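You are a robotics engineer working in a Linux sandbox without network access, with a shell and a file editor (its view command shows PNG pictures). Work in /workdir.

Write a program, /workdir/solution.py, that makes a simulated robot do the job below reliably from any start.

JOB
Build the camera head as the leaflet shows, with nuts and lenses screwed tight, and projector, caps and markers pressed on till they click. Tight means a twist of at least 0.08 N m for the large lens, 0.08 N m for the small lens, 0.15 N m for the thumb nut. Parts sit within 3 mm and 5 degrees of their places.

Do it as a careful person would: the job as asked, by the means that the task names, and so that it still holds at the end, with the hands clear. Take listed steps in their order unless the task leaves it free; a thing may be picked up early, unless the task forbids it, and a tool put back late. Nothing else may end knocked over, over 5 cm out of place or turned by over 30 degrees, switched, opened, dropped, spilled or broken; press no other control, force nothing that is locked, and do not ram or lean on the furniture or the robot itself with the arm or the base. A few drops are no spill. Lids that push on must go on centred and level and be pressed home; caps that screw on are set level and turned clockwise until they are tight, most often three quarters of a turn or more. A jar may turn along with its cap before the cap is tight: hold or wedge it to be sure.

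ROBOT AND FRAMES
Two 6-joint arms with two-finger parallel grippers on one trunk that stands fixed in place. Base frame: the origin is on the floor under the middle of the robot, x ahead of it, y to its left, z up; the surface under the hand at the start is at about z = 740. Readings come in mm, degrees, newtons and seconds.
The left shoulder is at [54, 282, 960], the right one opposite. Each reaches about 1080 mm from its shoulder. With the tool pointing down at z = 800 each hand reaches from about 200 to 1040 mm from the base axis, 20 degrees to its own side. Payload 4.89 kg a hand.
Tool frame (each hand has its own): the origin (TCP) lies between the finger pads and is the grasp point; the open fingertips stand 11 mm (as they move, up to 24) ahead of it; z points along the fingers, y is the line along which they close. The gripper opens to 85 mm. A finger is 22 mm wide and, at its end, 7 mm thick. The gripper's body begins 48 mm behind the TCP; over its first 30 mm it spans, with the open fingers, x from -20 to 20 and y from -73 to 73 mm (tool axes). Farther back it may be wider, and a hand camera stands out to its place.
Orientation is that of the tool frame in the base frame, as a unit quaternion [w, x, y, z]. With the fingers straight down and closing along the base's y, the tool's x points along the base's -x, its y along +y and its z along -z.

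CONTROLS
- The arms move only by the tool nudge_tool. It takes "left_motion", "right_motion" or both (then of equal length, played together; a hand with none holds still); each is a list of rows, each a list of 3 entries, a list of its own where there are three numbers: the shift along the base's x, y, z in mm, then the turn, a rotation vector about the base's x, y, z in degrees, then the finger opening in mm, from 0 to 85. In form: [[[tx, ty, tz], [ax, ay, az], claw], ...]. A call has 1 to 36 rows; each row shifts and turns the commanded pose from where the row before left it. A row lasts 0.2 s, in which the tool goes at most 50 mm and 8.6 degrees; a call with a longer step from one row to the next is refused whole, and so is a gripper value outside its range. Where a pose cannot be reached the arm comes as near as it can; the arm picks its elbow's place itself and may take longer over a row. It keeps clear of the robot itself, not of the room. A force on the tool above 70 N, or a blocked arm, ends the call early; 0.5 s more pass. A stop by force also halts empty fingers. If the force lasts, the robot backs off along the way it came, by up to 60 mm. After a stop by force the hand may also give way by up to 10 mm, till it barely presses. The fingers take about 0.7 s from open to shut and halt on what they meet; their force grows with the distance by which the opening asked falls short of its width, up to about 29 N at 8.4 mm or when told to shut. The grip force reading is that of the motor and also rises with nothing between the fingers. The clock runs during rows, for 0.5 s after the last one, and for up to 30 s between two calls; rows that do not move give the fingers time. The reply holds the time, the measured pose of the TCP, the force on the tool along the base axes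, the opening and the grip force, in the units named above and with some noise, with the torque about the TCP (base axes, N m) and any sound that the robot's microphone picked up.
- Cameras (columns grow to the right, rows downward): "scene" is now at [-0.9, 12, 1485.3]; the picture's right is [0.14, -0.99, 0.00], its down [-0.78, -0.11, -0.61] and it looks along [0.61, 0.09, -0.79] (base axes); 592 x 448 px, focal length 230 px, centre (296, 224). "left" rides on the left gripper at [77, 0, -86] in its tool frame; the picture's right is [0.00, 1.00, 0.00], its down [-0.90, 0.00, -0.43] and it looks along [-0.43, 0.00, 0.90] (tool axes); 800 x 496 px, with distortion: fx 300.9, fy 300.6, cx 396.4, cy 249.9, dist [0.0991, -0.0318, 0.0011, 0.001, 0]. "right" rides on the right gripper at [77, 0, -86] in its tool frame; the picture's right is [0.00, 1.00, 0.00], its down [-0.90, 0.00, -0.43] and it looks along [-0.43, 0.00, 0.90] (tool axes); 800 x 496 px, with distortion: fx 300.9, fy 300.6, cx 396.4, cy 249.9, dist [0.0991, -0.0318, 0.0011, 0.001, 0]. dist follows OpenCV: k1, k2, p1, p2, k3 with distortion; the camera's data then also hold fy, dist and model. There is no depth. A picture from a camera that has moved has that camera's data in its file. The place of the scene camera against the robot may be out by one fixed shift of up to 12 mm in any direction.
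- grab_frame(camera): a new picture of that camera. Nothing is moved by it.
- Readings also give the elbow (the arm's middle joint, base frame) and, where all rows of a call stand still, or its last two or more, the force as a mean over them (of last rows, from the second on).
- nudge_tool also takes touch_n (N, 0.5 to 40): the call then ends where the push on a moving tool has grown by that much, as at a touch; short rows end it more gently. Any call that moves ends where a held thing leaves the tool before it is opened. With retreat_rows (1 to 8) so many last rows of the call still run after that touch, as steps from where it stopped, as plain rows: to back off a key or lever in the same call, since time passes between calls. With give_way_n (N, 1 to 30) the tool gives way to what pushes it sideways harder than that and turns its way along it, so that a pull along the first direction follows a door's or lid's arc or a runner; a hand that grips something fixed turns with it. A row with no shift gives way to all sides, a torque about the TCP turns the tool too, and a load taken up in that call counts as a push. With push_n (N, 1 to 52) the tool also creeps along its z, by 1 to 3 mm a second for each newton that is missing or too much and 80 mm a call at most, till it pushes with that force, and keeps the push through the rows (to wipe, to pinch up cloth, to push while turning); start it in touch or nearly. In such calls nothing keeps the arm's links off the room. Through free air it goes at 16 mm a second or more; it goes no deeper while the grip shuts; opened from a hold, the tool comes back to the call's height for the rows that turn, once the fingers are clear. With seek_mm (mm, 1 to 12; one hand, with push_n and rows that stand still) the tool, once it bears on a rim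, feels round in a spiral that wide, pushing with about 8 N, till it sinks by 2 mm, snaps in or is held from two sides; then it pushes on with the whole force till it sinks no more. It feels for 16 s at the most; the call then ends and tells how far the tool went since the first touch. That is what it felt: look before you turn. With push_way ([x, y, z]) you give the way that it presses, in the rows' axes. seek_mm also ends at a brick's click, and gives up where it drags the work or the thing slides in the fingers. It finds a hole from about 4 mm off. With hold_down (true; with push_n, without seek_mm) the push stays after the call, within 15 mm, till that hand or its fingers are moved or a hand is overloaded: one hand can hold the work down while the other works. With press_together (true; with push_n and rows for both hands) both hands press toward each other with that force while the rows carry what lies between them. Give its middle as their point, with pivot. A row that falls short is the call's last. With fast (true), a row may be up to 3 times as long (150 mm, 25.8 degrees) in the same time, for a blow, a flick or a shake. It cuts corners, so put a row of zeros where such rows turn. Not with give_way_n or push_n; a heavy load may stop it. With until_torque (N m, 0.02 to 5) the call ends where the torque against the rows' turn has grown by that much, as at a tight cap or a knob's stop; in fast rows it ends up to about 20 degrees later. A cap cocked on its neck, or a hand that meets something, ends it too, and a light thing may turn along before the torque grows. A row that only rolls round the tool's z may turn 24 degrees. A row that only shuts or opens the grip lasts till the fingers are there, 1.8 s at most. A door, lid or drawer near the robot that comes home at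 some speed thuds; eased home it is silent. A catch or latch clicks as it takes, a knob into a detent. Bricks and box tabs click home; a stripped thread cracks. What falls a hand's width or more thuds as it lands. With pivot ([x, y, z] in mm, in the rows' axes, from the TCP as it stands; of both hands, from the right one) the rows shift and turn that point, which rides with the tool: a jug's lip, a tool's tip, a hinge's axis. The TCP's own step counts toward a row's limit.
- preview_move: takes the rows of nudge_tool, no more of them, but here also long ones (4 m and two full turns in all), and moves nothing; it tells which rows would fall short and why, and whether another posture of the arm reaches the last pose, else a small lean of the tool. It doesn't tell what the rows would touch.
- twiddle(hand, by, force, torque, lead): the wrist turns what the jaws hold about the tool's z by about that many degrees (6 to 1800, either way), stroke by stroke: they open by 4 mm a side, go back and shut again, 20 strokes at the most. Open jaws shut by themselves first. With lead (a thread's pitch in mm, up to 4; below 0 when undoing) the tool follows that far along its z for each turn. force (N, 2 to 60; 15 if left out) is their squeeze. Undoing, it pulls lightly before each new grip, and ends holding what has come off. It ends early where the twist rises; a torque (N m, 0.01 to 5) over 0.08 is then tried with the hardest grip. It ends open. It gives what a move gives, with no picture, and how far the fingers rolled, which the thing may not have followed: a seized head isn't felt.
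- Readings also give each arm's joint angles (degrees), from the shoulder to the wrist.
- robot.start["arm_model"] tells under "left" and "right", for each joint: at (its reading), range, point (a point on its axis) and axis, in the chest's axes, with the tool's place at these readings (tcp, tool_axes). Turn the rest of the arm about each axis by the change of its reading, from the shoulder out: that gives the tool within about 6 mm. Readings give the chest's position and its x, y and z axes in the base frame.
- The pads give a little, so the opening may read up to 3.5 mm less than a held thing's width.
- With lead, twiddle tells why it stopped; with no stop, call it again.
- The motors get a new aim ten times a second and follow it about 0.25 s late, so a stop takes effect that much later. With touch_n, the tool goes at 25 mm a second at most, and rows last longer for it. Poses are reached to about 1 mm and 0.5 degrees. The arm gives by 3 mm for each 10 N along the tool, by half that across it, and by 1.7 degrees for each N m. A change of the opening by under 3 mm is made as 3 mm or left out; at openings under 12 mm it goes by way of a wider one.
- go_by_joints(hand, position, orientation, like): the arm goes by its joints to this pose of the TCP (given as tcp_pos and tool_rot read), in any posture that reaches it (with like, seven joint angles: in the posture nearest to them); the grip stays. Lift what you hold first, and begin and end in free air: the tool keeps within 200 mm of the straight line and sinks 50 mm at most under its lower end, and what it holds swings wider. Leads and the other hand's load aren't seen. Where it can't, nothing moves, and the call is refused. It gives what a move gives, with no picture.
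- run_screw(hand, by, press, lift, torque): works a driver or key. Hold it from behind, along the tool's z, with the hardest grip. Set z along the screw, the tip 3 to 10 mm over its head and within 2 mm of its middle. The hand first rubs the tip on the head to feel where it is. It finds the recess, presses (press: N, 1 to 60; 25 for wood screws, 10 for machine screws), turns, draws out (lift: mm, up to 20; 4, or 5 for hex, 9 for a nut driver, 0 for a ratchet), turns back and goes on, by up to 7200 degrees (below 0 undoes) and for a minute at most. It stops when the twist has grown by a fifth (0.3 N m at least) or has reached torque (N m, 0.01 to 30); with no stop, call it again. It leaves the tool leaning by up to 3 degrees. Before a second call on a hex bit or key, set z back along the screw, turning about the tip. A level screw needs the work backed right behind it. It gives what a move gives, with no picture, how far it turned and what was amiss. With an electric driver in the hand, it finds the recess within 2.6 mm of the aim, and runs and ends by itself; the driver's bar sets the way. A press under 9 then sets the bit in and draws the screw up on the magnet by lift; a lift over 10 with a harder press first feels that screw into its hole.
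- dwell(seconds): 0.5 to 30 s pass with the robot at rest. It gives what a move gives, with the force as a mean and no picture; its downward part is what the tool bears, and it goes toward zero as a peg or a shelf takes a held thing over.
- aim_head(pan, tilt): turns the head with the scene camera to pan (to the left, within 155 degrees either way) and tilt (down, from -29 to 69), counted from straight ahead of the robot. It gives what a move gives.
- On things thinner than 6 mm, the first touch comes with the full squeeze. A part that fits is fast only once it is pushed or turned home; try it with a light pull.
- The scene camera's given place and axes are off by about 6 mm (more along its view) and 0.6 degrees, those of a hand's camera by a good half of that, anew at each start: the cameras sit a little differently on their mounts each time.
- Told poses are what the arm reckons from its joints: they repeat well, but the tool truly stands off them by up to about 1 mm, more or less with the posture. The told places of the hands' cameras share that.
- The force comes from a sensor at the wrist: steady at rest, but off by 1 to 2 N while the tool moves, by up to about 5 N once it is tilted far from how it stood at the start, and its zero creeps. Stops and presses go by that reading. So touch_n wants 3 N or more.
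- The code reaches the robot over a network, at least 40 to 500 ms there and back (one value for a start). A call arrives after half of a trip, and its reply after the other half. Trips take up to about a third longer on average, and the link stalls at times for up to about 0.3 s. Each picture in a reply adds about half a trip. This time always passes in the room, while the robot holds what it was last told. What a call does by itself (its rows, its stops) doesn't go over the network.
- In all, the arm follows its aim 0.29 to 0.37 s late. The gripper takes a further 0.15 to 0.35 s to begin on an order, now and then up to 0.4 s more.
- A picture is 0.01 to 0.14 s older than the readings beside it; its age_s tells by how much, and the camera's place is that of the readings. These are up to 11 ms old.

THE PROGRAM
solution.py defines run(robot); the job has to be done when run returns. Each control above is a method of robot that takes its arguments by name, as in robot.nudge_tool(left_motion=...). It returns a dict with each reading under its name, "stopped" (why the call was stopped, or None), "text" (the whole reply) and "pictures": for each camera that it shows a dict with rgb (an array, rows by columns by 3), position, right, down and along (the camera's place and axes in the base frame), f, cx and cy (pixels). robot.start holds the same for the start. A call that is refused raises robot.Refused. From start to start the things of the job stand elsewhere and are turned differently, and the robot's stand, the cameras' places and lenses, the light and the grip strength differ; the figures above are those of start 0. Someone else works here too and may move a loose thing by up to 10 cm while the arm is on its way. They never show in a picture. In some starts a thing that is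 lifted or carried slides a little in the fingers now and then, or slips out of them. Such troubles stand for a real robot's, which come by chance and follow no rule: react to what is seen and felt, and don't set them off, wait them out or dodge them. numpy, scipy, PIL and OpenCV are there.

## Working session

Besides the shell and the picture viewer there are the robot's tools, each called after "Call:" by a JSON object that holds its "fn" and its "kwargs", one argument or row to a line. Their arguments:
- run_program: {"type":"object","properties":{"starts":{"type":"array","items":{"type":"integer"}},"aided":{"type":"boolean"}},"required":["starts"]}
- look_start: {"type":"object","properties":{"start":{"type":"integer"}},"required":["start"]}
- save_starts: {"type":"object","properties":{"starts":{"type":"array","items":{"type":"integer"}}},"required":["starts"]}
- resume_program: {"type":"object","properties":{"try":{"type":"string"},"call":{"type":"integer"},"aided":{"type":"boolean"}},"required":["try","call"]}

Start 0 reads:
time_s: 0.0
left_tcp_pos: [615.6, 259.4, 1043.2]
left_tool_rot: [0.0, 0.0, 1.0, -0.001]
left_ft_force: [0.0, 0.0, 0.0]
left_ft_torque: [0.0, 0.0, 0.0]
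left_width: 85.0
left_grip_force: 0.0
left_joint angles: [2.7, 11.1, 0.0, 92.5, 103.5, 89.9, 2.7]
left_elbow: [141.0, 408.9, 1377.2]
right_tcp_pos: [653.8, -326.5, 1067.5]
right_tool_rot: [0.001, 0.001, 1.0, 0.0]
right_ft_force: [0.0, 0.0, 0.0]
right_ft_torque: [0.0, 0.0, 0.0]
right_width: 85.0
right_grip_force: 0.0
right_joint angles: [-3.9, 13.5, 0.0, 85.9, 99.4, 90.0, -3.9]
right_elbow: [159.0, -420.0, 1373.0]
chest position: [-0.2, 0.1, 960.1]
chest axes: [[1.0, -0.0002, 0.0], [0.0002, 1.0, 0.0], [0.0, 0.0, 1.0]]
head pan, tilt: [8.0, 52.1]
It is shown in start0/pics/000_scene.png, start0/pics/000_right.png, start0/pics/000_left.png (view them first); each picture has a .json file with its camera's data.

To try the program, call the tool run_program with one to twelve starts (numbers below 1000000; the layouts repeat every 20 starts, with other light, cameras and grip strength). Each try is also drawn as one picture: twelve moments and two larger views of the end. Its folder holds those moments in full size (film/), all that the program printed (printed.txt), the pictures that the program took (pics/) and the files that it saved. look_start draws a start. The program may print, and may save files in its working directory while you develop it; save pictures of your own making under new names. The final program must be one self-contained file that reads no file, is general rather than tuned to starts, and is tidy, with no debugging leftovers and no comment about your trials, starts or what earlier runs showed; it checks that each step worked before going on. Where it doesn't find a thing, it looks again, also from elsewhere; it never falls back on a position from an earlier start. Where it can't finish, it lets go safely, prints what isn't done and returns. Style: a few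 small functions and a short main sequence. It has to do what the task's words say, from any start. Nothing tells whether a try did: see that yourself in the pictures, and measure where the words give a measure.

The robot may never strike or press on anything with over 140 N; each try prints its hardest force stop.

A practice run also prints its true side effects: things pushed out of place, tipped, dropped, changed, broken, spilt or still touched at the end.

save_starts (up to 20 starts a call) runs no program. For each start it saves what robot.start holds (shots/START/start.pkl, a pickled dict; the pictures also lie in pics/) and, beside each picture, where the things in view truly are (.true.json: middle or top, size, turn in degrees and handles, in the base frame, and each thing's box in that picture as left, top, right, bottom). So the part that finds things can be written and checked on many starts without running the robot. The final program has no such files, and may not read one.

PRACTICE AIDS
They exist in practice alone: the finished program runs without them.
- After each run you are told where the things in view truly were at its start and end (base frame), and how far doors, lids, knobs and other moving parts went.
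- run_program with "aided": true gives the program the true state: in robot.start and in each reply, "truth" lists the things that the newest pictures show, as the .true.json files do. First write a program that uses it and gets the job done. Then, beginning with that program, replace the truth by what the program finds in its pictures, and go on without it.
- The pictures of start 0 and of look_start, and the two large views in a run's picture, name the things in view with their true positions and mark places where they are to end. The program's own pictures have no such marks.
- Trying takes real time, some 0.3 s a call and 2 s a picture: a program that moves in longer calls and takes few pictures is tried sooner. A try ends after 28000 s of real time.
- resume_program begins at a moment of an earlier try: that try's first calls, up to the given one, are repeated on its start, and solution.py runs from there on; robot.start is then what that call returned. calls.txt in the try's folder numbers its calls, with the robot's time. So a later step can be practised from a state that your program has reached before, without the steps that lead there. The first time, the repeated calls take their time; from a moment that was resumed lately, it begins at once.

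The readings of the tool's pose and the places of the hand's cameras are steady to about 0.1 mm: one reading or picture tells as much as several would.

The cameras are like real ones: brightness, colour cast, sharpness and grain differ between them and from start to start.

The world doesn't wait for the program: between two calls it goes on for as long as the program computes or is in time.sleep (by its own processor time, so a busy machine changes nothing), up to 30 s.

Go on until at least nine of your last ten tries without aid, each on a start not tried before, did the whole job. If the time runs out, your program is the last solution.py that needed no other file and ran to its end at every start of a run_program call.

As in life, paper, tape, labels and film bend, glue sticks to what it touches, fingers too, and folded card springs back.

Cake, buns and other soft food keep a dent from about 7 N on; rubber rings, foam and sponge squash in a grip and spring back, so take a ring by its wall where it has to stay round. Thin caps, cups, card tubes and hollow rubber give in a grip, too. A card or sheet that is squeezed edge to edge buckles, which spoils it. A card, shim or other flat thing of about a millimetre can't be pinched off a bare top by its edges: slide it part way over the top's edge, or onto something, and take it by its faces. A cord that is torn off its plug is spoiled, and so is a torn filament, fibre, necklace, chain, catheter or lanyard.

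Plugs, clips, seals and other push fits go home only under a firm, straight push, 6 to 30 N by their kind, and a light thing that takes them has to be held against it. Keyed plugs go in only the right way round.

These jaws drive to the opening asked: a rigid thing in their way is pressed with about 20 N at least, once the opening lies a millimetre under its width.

```bash
cd /workdir; ls -laR . | head -60; nproc; free -g; python3 -c "import cv2, numpy, scipy; print(cv2.__version__, numpy.__version__, scipy.__version__)"
```

```text
.:
total 16
drwxr-xr-x  4 agent agent 4096 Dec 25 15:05 .
drwxr-xr-x 22 root  root  4096 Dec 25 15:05 ..
drwxr-xr-x  2 agent agent 4096 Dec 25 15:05 pics
drwxr-xr-x  3 agent agent 4096 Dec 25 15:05 start0

./pics:
total 8
drwxr-xr-x 2 agent agent 4096 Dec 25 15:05 .
drwxr-xr-x 4 agent agent 4096 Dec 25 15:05 ..

./start0:
total 12
drwxr-xr-x 3 agent agent 4096 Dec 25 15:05 .
drwxr-xr-x 4 agent agent 4096 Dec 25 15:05 ..
drwxr-xr-x 2 agent agent 4096 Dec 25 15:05 pics

./start0/pics:
total 1384
drwxr-xr-x 2 agent agent   4096 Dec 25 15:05 .
drwxr-xr-x 3 agent agent   4096 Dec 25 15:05 ..
-rw-r--r-- 1 agent agent    269 Jan  1  1970 000_left.json
-rw-r--r-- 1 agent agent 526230 Jan  1  1970 000_left.png
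-rw-r--r-- 1 agent agent    271 Jan  1  1970 000_right.json
-rw-r--r-- 1 agent agent 476855 Jan  1  1970 000_right.png
-rw-r--r-- 1 agent agent    193 Jan  1  1970 000_scene.json
-rw-r--r-- 1 agent agent 387452 Jan  1  1970 000_scene.png
2
               total        used        free      shared  buff/cache   available
Mem:               3           0           3           0           0           3
Swap:              0           0           0
4.12.0 2.3.5 1.16.1
```

View /workdir/start0/pics/000_scene.png

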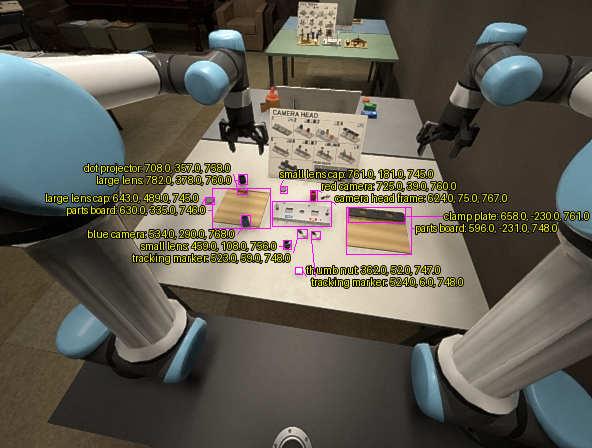

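View /workdir/start0/pics/000_left.png

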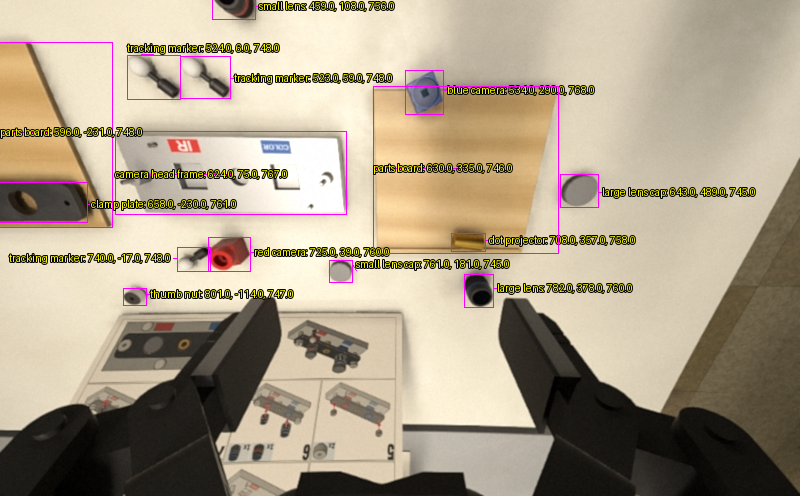

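View /workdir/start0/pics/000_right.png

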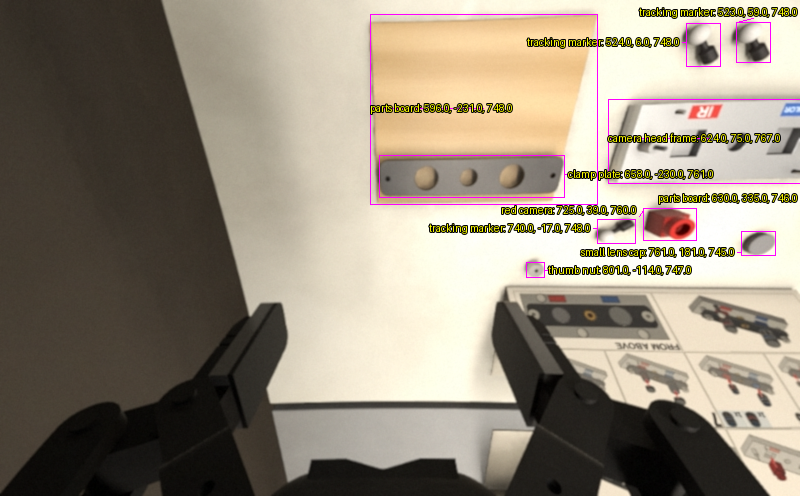

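Call:
{"fn": "save_starts", "kwargs": {
  "starts": [0,1,2,3,4,5,6,7,8,9,10,11,12,13,14,15,16,17,18,19]
}}

```text
shots/0: start.pkl, pics/000_scene.true.json, pics/000_right.true.json, pics/000_left.true.json
shots/1: start.pkl, pics/000_scene.true.json, pics/000_right.true.json, pics/000_left.true.json
shots/2: start.pkl, pics/000_scene.true.json, pics/000_right.true.json, pics/000_left.true.json
shots/3: start.pkl, pics/000_scene.true.json, pics/000_right.true.json, pics/000_left.true.json
shots/4: start.pkl, pics/000_scene.true.json, pics/000_right.true.json, pics/000_left.true.json
shots/5: start.pkl, pics/000_scene.true.json, pics/000_right.true.json, pics/000_left.true.json
shots/6: start.pkl, pics/000_scene.true.json, pics/000_right.true.json, pics/000_left.true.json
shots/7: start.pkl, pics/000_scene.true.json, pics/000_right.true.json, pics/000_left.true.json
shots/8: start.pkl, pics/000_scene.true.json, pics/000_right.true.json, pics/000_left.true.json
shots/9: start.pkl, pics/000_scene.true.json, pics/000_right.true.json, pics/000_left.true.json
shots/10: start.pkl, pics/000_scene.true.json, pics/000_right.true.json, pics/000_left.true.json
shots/11: start.pkl, pics/000_scene.true.json, pics/000_right.true.json, pics/000_left.true.json
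shots/12: start.pkl, pics/000_scene.true.json, pics/000_right.true.json, pics/000_left.true.json
shots/13: start.pkl, pics/000_scene.true.json, pics/000_right.true.json, pics/000_left.true.json
shots/14: start.pkl, pics/000_scene.true.json, pics/000_right.true.json, pics/000_left.true.json
shots/15: start.pkl, pics/000_scene.true.json, pics/000_right.true.json, pics/000_left.true.json
shots/16: start.pkl, pics/000_scene.true.json, pics/000_right.true.json, pics/000_left.true.json
shots/17: start.pkl, pics/000_scene.true.json, pics/000_right.true.json, pics/000_left.true.json
shots/18: start.pkl, pics/000_scene.true.json, pics/000_right.true.json, pics/000_left.true.json
shots/19: start.pkl, pics/000_scene.true.json, pics/000_right.true.json, pics/000_left.true.json
```

```bash
cd /workdir; cat start0/pics/*.json; ls -R shots | head -40
```

```text
{"position": [539.9, 260.0, 1128.7], "right": [0.0001, 1.0, -0.0008], "down": [0.903, 0.0003, 0.4298], "along": [0.4298, -0.0007, -0.903], "f": 300.9, "cx": 396.4, "cy": 249.9, "fy": 300.6, "dist": [0.0991, -0.0318, 0.0011, 0.001, 0], "model": "radial", "age_s": 0.056}{"position": [577.6, -326.9, 1154.4], "right": [0.0006, 1.0, 0.0005], "down": [0.9022, -0.0008, 0.4313], "along": [0.4313, 0.0001, -0.9022], "f": 300.9, "cx": 396.4, "cy": 249.9, "fy": 300.6, "dist": [0.0991, -0.0318, 0.0011, 0.001, 0], "model": "radial", "age_s": 0.042}{"position": [-0.9, 12.0, 1485.3], "right": [0.1398, -0.9902, 0.0], "down": [-0.781, -0.1103, -0.6147], "along": [0.6087, 0.0859, -0.7888], "f": 229.8, "cx": 296.0, "cy": 224.0, "age_s": 0.023}shots:
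0
1
10
11
12
13
14
15
16
17
18
19
2
3
4
5
6
7
8
9

shots/0:
pics
start.pkl

shots/0/pics:
000_left.json
000_left.png
000_left.true.json
000_right.json
000_right.png
000_right.true.json
000_scene.json
000_scene.png
000_scene.true.json

shots/1:
pics
start.pkl
```

```bash
cd /workdir; cat shots/0/pics/000_scene.true.json; echo; python3 -c "
import pickle
d=pickle.load(open('shots/0/start.pkl','rb'))
for k,v in d.items():
    if k=='pictures':
        for c,p in v.items(): print(c,{a:(b if a!='rgb' else b.shape) for a,b in p.items()})
    else: print(k,v)
"
```

```text
{"time_s": 0.0, "things": [{"name": "camera head frame", "centre": [624.0, 75.0, 767.0], "size": [240.0, 88.0, 55.0], "yaw": -89.0, "tilt": 0, "foot_top_z": [740.0, 795.0], "box": [272, 201, 331, 226]}, {"name": "blue camera", "centre": [534.0, 290.0, 768.0], "size": [29.0, 29.0, 41.0], "yaw": 25.0, "tilt": 0, "foot_top_z": [748.0, 789.0], "box": [241, 215, 250, 228]}, {"name": "red camera", "centre": [725.0, 39.0, 760.0], "size": [29.0, 29.0, 41.0], "yaw": 8.0, "tilt": 0, "foot_top_z": [740.0, 781.0], "box": [310, 190, 317, 201]}, {"name": "clamp plate", "centre": [658.0, -230.0, 761.0], "size": [228.0, 46.0, 8.0], "yaw": -90.0, "tilt": 0, "foot_top_z": [757.0, 765.0], "box": [348, 207, 405, 222]}, {"name": "large lens", "centre": [782.0, 378.0, 760.0], "size": [34.0, 34.0, 40.0], "yaw": 97.0, "tilt": 0, "foot_top_z": [740.0, 780.0], "box": [238, 174, 247, 184]}, {"name": "large lens cap", "centre": [643.0, 489.0, 745.0], "size": [38.0, 38.0, 11.0], "yaw": 121.0, "tilt": 0, "foot_top_z": [740.0, 751.0], "box": [205, 197, 214, 204]}, {"name": "small lens", "centre": [459.0, 108.0, 756.0], "size": [28.0, 28.0, 32.0], "yaw": 133.0, "tilt": 0, "foot_top_z": [740.0, 772.0], "box": [283, 240, 291, 249]}, {"name":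 "small lens cap", "centre": [761.0, 181.0, 745.0], "size": [32.0, 32.0, 11.0], "yaw": -139.0, "tilt": 0, "foot_top_z": [740.0, 751.0], "box": [280, 186, 287, 193]}, {"name": "dot projector", "centre": [708.0, 357.0, 758.0], "size": [20.0, 20.0, 40.0], "yaw": -170.0, "tilt": 90, "foot_top_z": [748.0, 768.0], "box": [237, 188, 247, 194]}, {"name": "thumb nut", "centre": [801.0, -114.0, 747.0], "size": [22.0, 22.0, 14.0], "yaw": 70.0, "tilt": 0, "foot_top_z": [740.0, 754.0]}, {"name": "thumb nut", "centre": [362.0, 52.0, 747.0], "size": [22.0, 22.0, 14.0], "yaw": -23.0, "tilt": 0, "foot_top_z": [740.0, 754.0], "box": [295, 267, 302, 274]}, {"name": "tracking marker", "centre": [523.0, 59.0, 748.0], "size": [19.0, 19.0, 45.0], "yaw": 53.0, "tilt": 85, "foot_top_z": [737.0, 760.0], "box": [297, 229, 307, 238]}, {"name": "tracking marker", "centre": [740.0, -17.0, 748.0], "size": [19.0, 19.0, 45.0], "yaw": 120.0, "tilt": 85, "foot_top_z": [737.0, 760.0]}, {"name": "tracking marker", "centre": [524.0, 6.0, 748.0], "size": [19.0, 19.0, 45.0], "yaw": 47.0, "tilt": 85, "foot_top_z": [737.0, 760.0], "box": [311, 231, 320, 239]}, {"name": "parts board", "centre": [630.0, 335.0, 746.0], "size": [200.0, 200.0, 12.0], "yaw": -90.0, "tilt": 0, "foot_top_z": [740.0, 752.0], "box": [212, 188, 270, 228]}, {"name": "parts board", "centre": [596.0, -231.0, 748.0], "size": [240.0, 200.0, 17.0], "yaw": -90.0, "tilt": 0, "foot_top_z": [740.0, 757.0], "box": [346, 207, 411, 254]}]}
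stopped None
text time_s: 0.0
left_tcp_pos: [615.6, 259.4, 1043.2]
left_tool_rot: [0.0, 0.0, 1.0, -0.001]
left_ft_force: [0.0, 0.0, 0.0]
left_ft_torque: [0.0, 0.0, 0.0]
left_width: 85.0
left_grip_force: 0.0
left_joint angles: [2.7, 11.1, 0.0, 92.5, 103.5, 89.9, 2.7]
left_elbow: [141.0, 408.9, 1377.2]
right_tcp_pos: [653.8, -326.5, 1067.5]
right_tool_rot: [0.001, 0.001, 1.0, 0.0]
right_ft_force: [0.0, 0.0, 0.0]
right_ft_torque: [0.0, 0.0, 0.0]
right_width: 85.0
right_grip_force: 0.0
right_joint angles: [-3.9, 13.5, 0.0, 85.9, 99.4, 90.0, -3.9]
right_elbow: [159.0, -420.0, 1373.0]
chest position: [-0.2, 0.1, 960.1]
chest axes: [[1.0, -0.0002, 0.0], [0.0002, 1.0, 0.0], [0.0, 0.0, 1.0]]
head pan, tilt: [8.0, 52.1]
time_s 0.0
left_tcp_pos [615.6, 259.4, 1043.2]
left_tool_rot [0.0, 0.0, 1.0, -0.001]
left_ft_force [0.0, 0.0, 0.0]
left_ft_torque [0.0, 0.0, 0.0]
left_width 85.0
left_grip_force 0.0
left_joint angles [2.7, 11.1, 0.0, 92.5, 103.5, 89.9, 2.7]
left_elbow [141.0, 408.9, 1377.2]
right_tcp_pos [653.8, -326.5, 1067.5]
right_tool_rot [0.001, 0.001, 1.0, 0.0]
right_ft_force [0.0, 0.0, 0.0]
right_ft_torque [0.0, 0.0, 0.0]
right_width 85.0
right_grip_force 0.0
right_joint angles [-3.9, 13.5, 0.0, 85.9, 99.4, 90.0, -3.9]
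right_elbow [159.0, -420.0, 1373.0]
chest position [-0.2, 0.1, 960.1]
chest axes [[1.0, -0.0002, 0.0], [0.0002, 1.0, 0.0], [0.0, 0.0, 1.0]]
head pan, tilt [8.0, 52.1]
scene {'position': array([-9.0000e-01,  1.2000e+01,  1.4853e+03]), 'right': array([ 0.1398, -0.9902,  0.    ]), 'down': array([-0.781 , -0.1103, -0.6147]), 'along': array([ 0.6087,  0.0859, -0.7888]), 'f': 229.8, 'cx': 296.0, 'cy': 224.0, 'age_s': 0.023, 'rgb': (448, 592, 3)}
right {'position': array([ 577.6, -326.9, 1154.4]), 'right': array([6.e-04, 1.e+00, 5.e-04]), 'down': array([ 9.022e-01, -8.000e-04,  4.313e-01]), 'along': array([ 4.313e-01,  1.000e-04, -9.022e-01]), 'f': 300.9, 'cx': 396.4, 'cy': 249.9, 'fy': 300.6, 'dist': array([ 0.0991, -0.0318,  0.0011,  0.001 ,  0.    ]), 'model': 'radial', 'age_s': 0.042, 'rgb': (496, 800, 3)}
left {'position': array([ 539.9,  260. , 1128.7]), 'right': array([ 1.e-04,  1.e+00, -8.e-04]), 'down': array([9.030e-01, 3.000e-04, 4.298e-01]), 'along': array([ 4.298e-01, -7.000e-04, -9.030e-01]), 'f': 300.9, 'cx': 396.4, 'cy': 249.9, 'fy': 300.6, 'dist': array([ 0.0991, -0.0318,  0.0011,  0.001 ,  0.    ]), 'model': 'radial', 'age_s': 0.056, 'rgb': (496, 800, 3)}
arm_model {'left': {'at': [2.68, 11.07, 0.0, 92.48, 103.5, 89.94, 2.67], 'range': [[-170.0, 170.0], [-95.0, 112.0], [0.0, 0.0], [2.0, 164.0], [-66.0, 273.0], [-170.0, 170.0], [-175.0, 175.0]], 'point': [[60.0, 420.0, 0.0], [53.6, 282.1, 0.0], [53.6, 282.1, 0.0], [141.2, 409.2, 417.1], [521.9, 391.4, 325.3], [515.9, 264.5, 325.3], [615.8, 259.8, 225.2]], 'axis': [[0.0, 0.0, -1.0], [0.0467, 0.9989, 0.0], [0.0, 0.0, 0.0], [0.0467, 0.9989, 0.0], [-0.0467, -0.9989, 0.0], [0.9989, -0.0467, -0.0007], [0.0007, 0.0009, 1.0]], 'slides': [False, False, False, False, False, False, False], 'tcp': [615.6, 259.6, 83.2], 'tool_axes':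 [[-1.0, 0.0002, 0.0007], [0.0002, 1.0, -0.0009], [-0.0007, -0.0009, -1.0]]}, 'right': {'at': [-3.93, 13.48, 0.0, 85.89, 99.44, 90.0, -3.89], 'range': [[-170.0, 170.0], [-95.0, 112.0], [0.0, 0.0], [2.0, 164.0], [-66.0, 273.0], [-170.0, 170.0], [-175.0, 175.0]], 'point': [[60.0, -420.0, 0.0], [69.5, -282.3, 0.0], [69.5, -282.3, 0.0], [159.3, -419.8, 413.3], [545.2, -446.3, 349.5], [553.9, -319.6, 349.5], [653.8, -326.5, 249.6]], 'axis': [[0.0, 0.0, 1.0], [0.0685, 0.9976, 0.0], [0.0, 0.0, 0.0], [0.0685, 0.9976, 0.0], [-0.0685, -0.9976, 0.0], [-0.9976, 0.0685, -0.0013], [0.0013, 0.0, -1.0]], 'slides': [False, False, False, False, False, False, False], 'tcp': [653.9, -326.5, 107.6], 'tool_axes': [[-1.0, 0.0008, -0.0013], [0.0008, 1.0, 0.0], [0.0013, 0.0, -1.0]]}}
```

Call:
{"fn": "look_start", "kwargs": {
  "start": 1
}}

```text
time_s: 0.0
left_tcp_pos: [638.4, 190.9, 1037.6]
left_tool_rot: [0.001, 0.001, 1.0, 0.0]
left_ft_force: [0.0, 0.0, 0.0]
left_ft_torque: [0.0, 0.0, 0.0]
left_width: 85.1
left_grip_force: 0.2
left_joint angles: [9.1, 17.1, 0.0, 85.7, 102.8, 90.0, 9.1]
left_elbow: [181.9, 393.1, 1366.1]
right_tcp_pos: [598.1, -326.6, 1007.5]
right_tool_rot: [0.0, 0.0, 1.0, -0.001]
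right_ft_force: [0.0, 0.0, 0.0]
right_ft_torque: [0.0, 0.0, 0.0]
right_width: 85.1
right_grip_force: 0.0
right_joint angles: [-4.3, 8.2, 0.0, 101.4, 109.6, 90.1, -4.3]
right_elbow: [120.9, -418.0, 1380.9]
chest position: [-0.0, -0.0, 960.0]
chest axes: [[1.0, -0.0002, 0.0], [0.0002, 1.0, 0.0], [0.0, 0.0, 1.0]]
head pan, tilt: [-3.3, 47.2]
pictures: runs/002_start1/pics/000_scene.png, runs/002_start1/pics/000_right.png, runs/002_start1/pics/000_left.png
```

```bash
cd /workdir; python3 -c "
import json,glob
for s in range(20):
    print('---',s)
    seen={}
    for c in ['scene','left','right']:
        for t in json.load(open(f'shots/{s}/pics/000_{c}.true.json'))['things']:
            seen[(t['name'],tuple(t['centre']))]=t
    for k,t in sorted(seen.items()):
        print('  %-18s'%t['name'],t['centre'],t['size'],'yaw',t['yaw'],'tilt',t['tilt'],t['foot_top_z'])
" > layouts.txt; head -140 layouts.txt
```

```text
--- 0
  blue camera        [534.0, 290.0, 768.0] [29.0, 29.0, 41.0] yaw 25.0 tilt 0 [748.0, 789.0]
  camera head frame  [624.0, 75.0, 767.0] [240.0, 88.0, 55.0] yaw -89.0 tilt 0 [740.0, 795.0]
  clamp plate        [658.0, -230.0, 761.0] [228.0, 46.0, 8.0] yaw -90.0 tilt 0 [757.0, 765.0]
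  dot projector      [708.0, 357.0, 758.0] [20.0, 20.0, 40.0] yaw -170.0 tilt 90 [748.0, 768.0]
  large lens         [782.0, 378.0, 760.0] [34.0, 34.0, 40.0] yaw 97.0 tilt 0 [740.0, 780.0]
  large lens cap     [643.0, 489.0, 745.0] [38.0, 38.0, 11.0] yaw 121.0 tilt 0 [740.0, 751.0]
  parts board        [596.0, -231.0, 748.0] [240.0, 200.0, 17.0] yaw -90.0 tilt 0 [740.0, 757.0]
  parts board        [630.0, 335.0, 746.0] [200.0, 200.0, 12.0] yaw -90.0 tilt 0 [740.0, 752.0]
  red camera         [725.0, 39.0, 760.0] [29.0, 29.0, 41.0] yaw 8.0 tilt 0 [740.0, 781.0]
  small lens         [459.0, 108.0, 756.0] [28.0, 28.0, 32.0] yaw 133.0 tilt 0 [740.0, 772.0]
  small lens cap     [761.0, 181.0, 745.0] [32.0, 32.0, 11.0] yaw -139.0 tilt 0 [740.0, 751.0]
  thumb nut          [362.0, 52.0, 747.0] [22.0, 22.0, 14.0] yaw -23.0 tilt 0 [740.0, 754.0]
  thumb nut          [801.0, -114.0, 747.0] [22.0, 22.0, 14.0] yaw 70.0 tilt 0 [740.0, 754.0]
  tracking marker    [523.0, 59.0, 748.0] [19.0, 19.0, 45.0] yaw 53.0 tilt 85 [737.0, 760.0]
  tracking marker    [524.0, 6.0, 748.0] [19.0, 19.0, 45.0] yaw 47.0 tilt 85 [737.0, 760.0]
  tracking marker    [740.0, -17.0, 748.0] [19.0, 19.0, 45.0] yaw 120.0 tilt 85 [737.0, 760.0]
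--- 1
  blue camera        [855.0, -75.0, 760.0] [29.0, 29.0, 41.0] yaw -7.0 tilt 0 [740.0, 781.0]
  camera head frame  [731.0, 39.0, 767.0] [240.0, 88.0, 55.0] yaw -10.0 tilt 0 [740.0, 795.0]
  clamp plate        [796.0, -261.0, 761.0] [228.0, 46.0, 8.0] yaw -92.0 tilt 0 [757.0, 765.0]
  dot projector      [538.0, -19.0, 750.0] [20.0, 20.0, 40.0] yaw -4.0 tilt 90 [740.0, 760.0]
  large lens         [742.0, 213.0, 768.0] [34.0, 34.0, 40.0] yaw -81.0 tilt 0 [748.0, 788.0]
  large lens cap     [563.0, 99.0, 745.0] [38.0, 38.0, 11.0] yaw -21.0 tilt 0 [740.0, 751.0]
  parts board        [734.0, -259.0, 748.0] [240.0, 200.0, 17.0] yaw -92.0 tilt 0 [740.0, 757.0]
  parts board        [756.0, 305.0, 746.0] [200.0, 200.0, 12.0] yaw -85.0 tilt 0 [740.0, 752.0]
  red camera         [872.0, 156.0, 760.0] [29.0, 29.0, 41.0] yaw -55.0 tilt 0 [740.0, 781.0]
  small lens         [806.0, 243.0, 764.0] [28.0, 28.0, 32.0] yaw -147.0 tilt 0 [748.0, 780.0]
  small lens cap     [654.0, 251.0, 751.0] [32.0, 32.0, 11.0] yaw -166.0 tilt 23 [739.0, 764.0]
  thumb nut          [611.0, -222.0, 747.0] [22.0, 22.0, 14.0] yaw -22.0 tilt 0 [740.0, 754.0]
  thumb nut          [703.0, -78.0, 747.0] [22.0, 22.0, 14.0] yaw 163.0 tilt 0 [740.0, 754.0]
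  tracking marker    [600.0, -305.0, 748.0] [19.0, 19.0, 45.0] yaw 27.0 tilt 85 [737.0, 760.0]
  tracking marker    [862.0, -250.0, 748.0] [19.0, 19.0, 45.0] yaw 3.0 tilt 85 [734.0, 763.0]
  tracking marker    [875.0, -182.0, 748.0] [19.0, 19.0, 45.0] yaw 123.0 tilt 85 [734.0, 763.0]
--- 2
  blue camera        [412.0, 172.0, 760.0] [29.0, 29.0, 41.0] yaw -122.0 tilt 0 [740.0, 781.0]
  camera head frame  [665.0, 69.0, 767.0] [240.0, 88.0, 55.0] yaw -110.0 tilt 0 [740.0, 795.0]
  clamp plate        [712.0, -208.0, 761.0] [228.0, 46.0, 8.0] yaw -77.0 tilt 0 [757.0, 765.0]
  dot projector      [497.0, 138.0, 750.0] [20.0, 20.0, 40.0] yaw 166.0 tilt 90 [740.0, 760.0]
  large lens         [616.0, 251.0, 768.0] [34.0, 34.0, 40.0] yaw -16.0 tilt 0 [748.0, 788.0]
  large lens cap     [770.0, 509.0, 745.0] [38.0, 38.0, 11.0] yaw -127.0 tilt 0 [740.0, 751.0]
  parts board        [630.0, 335.0, 746.0] [200.0, 200.0, 12.0] yaw -90.0 tilt 0 [740.0, 752.0]
  parts board        [652.0, -221.0, 748.0] [240.0, 200.0, 17.0] yaw -77.0 tilt 0 [740.0, 757.0]
  red camera         [530.0, 56.0, 760.0] [29.0, 29.0, 41.0] yaw 127.0 tilt 0 [740.0, 781.0]
  small lens         [803.0, 428.0, 756.0] [28.0, 28.0, 32.0] yaw 92.0 tilt 0 [740.0, 772.0]
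  small lens cap     [468.0, 263.0, 745.0] [32.0, 32.0, 11.0] yaw 166.0 tilt 0 [740.0, 751.0]
  thumb nut          [418.0, -118.0, 747.0] [22.0, 22.0, 14.0] yaw 164.0 tilt 0 [740.0, 754.0]
  thumb nut          [554.0, -15.0, 747.0] [22.0, 22.0, 14.0] yaw 83.0 tilt 0 [740.0, 754.0]
  tracking marker    [612.0, -245.0, 756.0] [19.0, 19.0, 45.0] yaw 60.0 tilt 85 [745.0, 768.0]
  tracking marker    [646.0, -177.0, 756.0] [19.0, 19.0, 45.0] yaw 132.0 tilt 85 [745.0, 768.0]
  tracking marker    [663.0, -274.0, 756.0] [19.0, 19.0, 45.0] yaw 25.0 tilt 85 [745.0, 768.0]
--- 3
  blue camera        [743.0, 291.0, 768.0] [29.0, 29.0, 41.0] yaw 81.0 tilt 0 [748.0, 789.0]
  camera head frame  [745.0, 182.0, 767.0] [240.0, 88.0, 55.0] yaw -17.0 tilt 0 [740.0, 795.0]
  clamp plate        [799.0, -153.0, 761.0] [228.0, 46.0, 8.0] yaw -95.0 tilt 0 [757.0, 765.0]
  dot projector      [690.0, 327.0, 758.0] [20.0, 20.0, 40.0] yaw 157.0 tilt 90 [748.0, 768.0]
  large lens         [700.0, 66.0, 760.0] [34.0, 34.0, 40.0] yaw -14.0 tilt 0 [740.0, 780.0]
  large lens cap     [649.0, 581.0, 745.0] [38.0, 38.0, 11.0] yaw 90.0 tilt 0 [740.0, 751.0]
  parts board        [708.0, 384.0, 746.0] [200.0, 200.0, 12.0] yaw -86.0 tilt 0 [740.0, 752.0]
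  parts board        [738.0, -148.0, 748.0] [240.0, 200.0, 17.0] yaw -95.0 tilt 0 [740.0, 757.0]
  red camera         [680.0, 464.0, 768.0] [29.0, 29.0, 41.0] yaw 69.0 tilt 0 [748.0, 789.0]
  small lens         [628.0, 306.0, 764.0] [28.0, 28.0, 32.0] yaw 165.0 tilt 0 [748.0, 780.0]
  small lens cap     [807.0, 541.0, 745.0] [32.0, 32.0, 11.0] yaw -18.0 tilt 0 [740.0, 751.0]
  thumb nut          [581.0, 105.0, 747.0] [22.0, 22.0, 14.0] yaw -150.0 tilt 0 [740.0, 754.0]
  thumb nut          [756.0, 74.0, 747.0] [22.0, 22.0, 14.0] yaw -117.0 tilt 0 [740.0, 754.0]
  tracking marker    [567.0, -152.0, 748.0] [19.0, 19.0, 45.0] yaw -84.0 tilt 85 [737.0, 760.0]
  tracking marker    [589.0, -209.0, 748.0] [19.0, 19.0, 45.0] yaw -108.0 tilt 85 [737.0, 760.0]
  tracking marker    [757.0, 11.0, 748.0] [19.0, 19.0, 45.0] yaw -25.0 tilt 85 [737.0, 760.0]
--- 4
  blue camera        [907.0, 377.0, 760.0] [29.0, 29.0, 41.0] yaw -20.0 tilt 0 [740.0, 781.0]
  camera head frame  [636.0, 7.0, 767.0] [240.0, 88.0, 55.0] yaw 2.0 tilt 0 [740.0, 795.0]
  clamp plate        [712.0, -225.0, 761.0] [228.0, 46.0, 8.0] yaw -84.0 tilt 0 [757.0, 765.0]
  dot projector      [471.0, 125.0, 750.0] [20.0, 20.0, 40.0] yaw -176.0 tilt 90 [740.0, 760.0]
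  large lens         [616.0, 284.0, 768.0] [34.0, 34.0, 40.0] yaw -43.0 tilt 0 [748.0, 788.0]
  large lens cap     [712.0, 141.0, 745.0] [38.0, 38.0, 11.0] yaw -164.0 tilt 0 [740.0, 751.0]
  parts board        [650.0, -232.0, 748.0] [240.0, 200.0, 17.0] yaw -84.0 tilt 0 [740.0, 757.0]
  parts board        [680.0, 285.0, 746.0] [200.0, 200.0, 12.0] yaw -90.0 tilt 0 [740.0, 752.0]
  red camera         [525.0, 282.0, 760.0] [29.0, 29.0, 41.0] yaw 104.0 tilt 0 [740.0, 781.0]
  small lens         [585.0, 154.0, 756.0] [28.0, 28.0, 32.0] yaw 58.0 tilt 0 [740.0, 772.0]
  small lens cap     [598.0, 431.0, 745.0] [32.0, 32.0, 11.0] yaw 98.0 tilt 0 [740.0, 751.0]
  thumb nut          [579.0, -263.0, 755.0] [22.0, 22.0, 14.0] yaw -34.0 tilt 0 [748.0, 762.0]
  thumb nut          [800.0, -63.0, 747.0] [22.0, 22.0, 14.0] yaw -50.0 tilt 0 [740.0, 754.0]
  tracking marker    [522.0, 93.0, 748.0] [19.0, 19.0, 45.0] yaw -159.0 tilt 85 [737.0, 760.0]
  tracking marker    [626.0, -310.0, 756.0] [19.0, 19.0, 45.0] yaw 77.0 tilt 85 [745.0, 768.0]
  tracking marker    [651.0, -386.0, 748.0] [19.0, 19.0, 45.0] yaw -3.0 tilt 85 [737.0, 760.0]
--- 5
  blue camera        [859.0, -72.0, 760.0] [29.0, 29.0, 41.0] yaw 4.0 tilt 0 [740.0, 781.0]
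  camera head frame  [712.0, 39.0, 767.0] [240.0, 88.0, 55.0] yaw -87.0 tilt 0 [740.0, 795.0]
  clamp plate        [792.0, -245.0, 761.0] [228.0, 46.0, 8.0] yaw -90.0 tilt 0 [757.0, 765.0]
  dot projector      [668.0, 402.0, 758.0] [20.0, 20.0, 40.0] yaw -20.0 tilt 90 [746.0, 770.0]
  large lens         [869.0, 399.0, 760.0] [34.0, 34.0, 40.0] yaw 115.0 tilt 0 [740.0, 780.0]
  large lens cap     [553.0, 143.0, 745.0] [38.0, 38.0, 11.0] yaw -73.0 tilt 0 [740.0, 751.0]
  parts board        [664.0, 309.0, 746.0] [200.0, 200.0, 12.0] yaw -91.0 tilt 0 [740.0, 752.0]
  parts board        [730.0, -245.0, 748.0] [240.0, 200.0, 17.0] yaw -90.0 tilt 0 [740.0, 757.0]
  red camera         [827.0, 49.0, 760.0] [29.0, 29.0, 41.0] yaw 135.0 tilt 0 [740.0, 781.0]
  small lens         [842.0, 274.0, 756.0] [28.0, 28.0, 32.0] yaw 152.0 tilt 0 [740.0, 772.0]
  small lens cap     [743.0, 466.0, 745.0] [32.0, 32.0, 11.0] yaw -18.0 tilt 0 [740.0, 751.0]
  thumb nut          [578.0, 21.0, 747.0] [22.0, 22.0, 14.0] yaw -73.0 tilt 0 [740.0, 754.0]
  thumb nut          [631.0, -355.0, 755.0] [22.0, 22.0, 14.0] yaw -179.0 tilt 0 [748.0, 762.0]
  tracking marker    [585.0, -152.0, 748.0] [19.0, 19.0, 45.0] yaw -174.0 tilt 85 [737.0, 760.0]
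  tracking marker    [606.0, -105.0, 748.0] [19.0, 19.0, 45.0] yaw -149.0 tilt 85 [734.0, 763.0]
  tracking marker    [629.0, 102.0, 748.0] [19.0, 19.0, 45.0] yaw -34.0 tilt 85 [737.0, 760.0]
--- 6
  blue camera        [717.0, 241.0, 765.0] [29.0, 29.0, 41.0] yaw 134.0 tilt 18 [740.0, 791.0]
  camera head frame  [725.0, 49.0, 767.0] [240.0, 88.0, 55.0] yaw 6.0 tilt 0 [740.0, 795.0]
  clamp plate        [900.0, -266.0, 761.0] [228.0, 46.0, 8.0] yaw -91.0 tilt 0 [757.0, 765.0]
  dot projector      [636.0, -81.0, 750.0] [20.0, 20.0, 40.0] yaw -70.0 tilt 90 [740.0, 760.0]
  large lens         [676.0, 301.0, 760.0] [34.0, 34.0, 40.0] yaw 15.0 tilt 0 [740.0, 780.0]
  large lens cap     [600.0, 161.0, 745.0] [38.0, 38.0, 11.0] yaw 58.0 tilt 0 [740.0, 751.0]
  parts board        [830.0, 235.0, 746.0] [200.0, 200.0, 12.0] yaw -90.0 tilt 0 [740.0, 752.0]
  parts board        [838.0, -265.0, 748.0] [240.0, 200.0, 17.0] yaw -91.0 tilt 0 [740.0, 757.0]
  red camera         [857.0, 157.0, 768.0] [29.0, 29.0, 41.0] yaw 177.0 tilt 0 [748.0, 789.0]
  small lens         [797.0, 143.0, 764.0] [28.0, 28.0, 32.0] yaw -110.0 tilt 0 [748.0, 780.0]
  small lens cap     [751.0, 370.0, 745.0] [32.0, 32.0, 11.0] yaw 49.0 tilt 0 [740.0, 751.0]
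  thumb nut          [655.0, -155.0, 747.0] [22.0, 22.0, 14.0] yaw 96.0 tilt 0 [740.0, 754.0]
  thumb nut          [977.0, 2.0, 747.0] [22.0, 22.0, 14.0] yaw 168.0 tilt 0 [740.0, 754.0]
  tracking marker    [678.0, -369.0, 748.0] [19.0, 19.0, 45.0] yaw -112.0 tilt 85 [737.0, 760.0]
  tracking marker    [844.0, -333.0, 756.0] [19.0, 19.0, 45.0] yaw 60.0 tilt 85 [745.0, 768.0]
  tracking marker    [907.0, -33.0, 748.0] [19.0, 19.0, 45.0] yaw 120.0 tilt 85 [737.0, 760.0]
--- 7
  blue camera        [618.0, 12.0, 760.0] [29.0, 29.0, 41.0] yaw 154.0 tilt 0 [740.0, 781.0]
  camera head frame  [709.0, 38.0, 767.0] [240.0, 88.0, 55.0] yaw -88.0 tilt 0 [740.0, 795.0]
  clamp plate        [739.0, -266.0, 761.0] [228.0, 46.0, 8.0] yaw -95.0 tilt 0 [757.0, 765.0]
  dot projector      [739.0, 336.0, 758.0] [20.0, 20.0, 40.0] yaw 146.0 tilt 90 [748.0, 768.0]
  large lens         [910.0, 451.0, 760.0] [34.0, 34.0, 40.0] yaw 98.0 tilt 0 [740.0, 780.0]
  large lens cap     [882.0, 5.0, 745.0] [38.0, 38.0, 11.0] yaw -179.0 tilt 0 [740.0, 751.0]
  parts board        [677.0, -261.0, 748.0] [240.0, 200.0, 17.0] yaw -95.0 tilt 0 [740.0, 757.0]
  parts board        [712.0, 286.0, 746.0] [200.0, 200.0, 12.0] yaw -89.0 tilt 0 [740.0, 752.0]
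  red camera         [595.0, 194.0, 760.0] [29.0, 29.0, 41.0] yaw -5.0 tilt 0 [740.0, 781.0]
  small lens         [681.0, 239.0, 764.0] [28.0, 28.0, 32.0] yaw -42.0 tilt 0 [748.0, 780.0]
  small lens cap     [595.0, 130.0, 745.0] [32.0, 32.0, 11.0] yaw 157.0 tilt 0 [740.0, 751.0]
  thumb nut          [647.0, -357.0, 755.0] [22.0, 22.0, 14.0] yaw 20.0 tilt 0 [748.0, 762.0]
  thumb nut          [826.0, 13.0, 747.0] [22.0, 22.0, 14.0] yaw 147.0 tilt 0 [740.0, 754.0]
  tracking marker    [480.0, -288.0, 748.0] [19.0, 19.0, 45.0] yaw -4.0 tilt 85 [734.0, 763.0]
  tracking marker    [824.0, -58.0, 748.0] [19.0, 19.0, 45.0] yaw -10.0 tilt 85 [737.0, 760.0]
  tracking marker    [881.0, -247.0, 748.0] [19.0, 19.0, 45.0] yaw -72.0 tilt 85 [737.0, 760.0]
--- 8
  blue camera        [868.0, 267.0, 760.0] [29.0, 29.0, 41.0] yaw 88.0 tilt 0 [740.0, 781.0]
  camera head frame  [573.0, 9.0, 767.0] [240.0, 88.0, 55.0] yaw 40.0 tilt 0 [740.0, 795.0]
  clamp plate        [742.0, -295.0, 761.0] [228.0, 46.0, 8.0] yaw -90.0 tilt 0 [757.0, 765.0]
```

```bash
cd /workdir; mkdir -p view; python3 -c "
import cv2,numpy as np
ims=[cv2.imread(f'shots/{s}/pics/000_scene.png')[90:330,130:470] for s in range(20)]
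ims=[cv2.resize(i,None,fx=1.4,fy=1.4,interpolation=cv2.INTER_CUBIC) for i in ims]
cv2.imwrite('view/scenes.png',np.vstack([np.hstack(ims[i*4:i*4+4]) for i in range(5)]))
"
```

```text
(no output)
```

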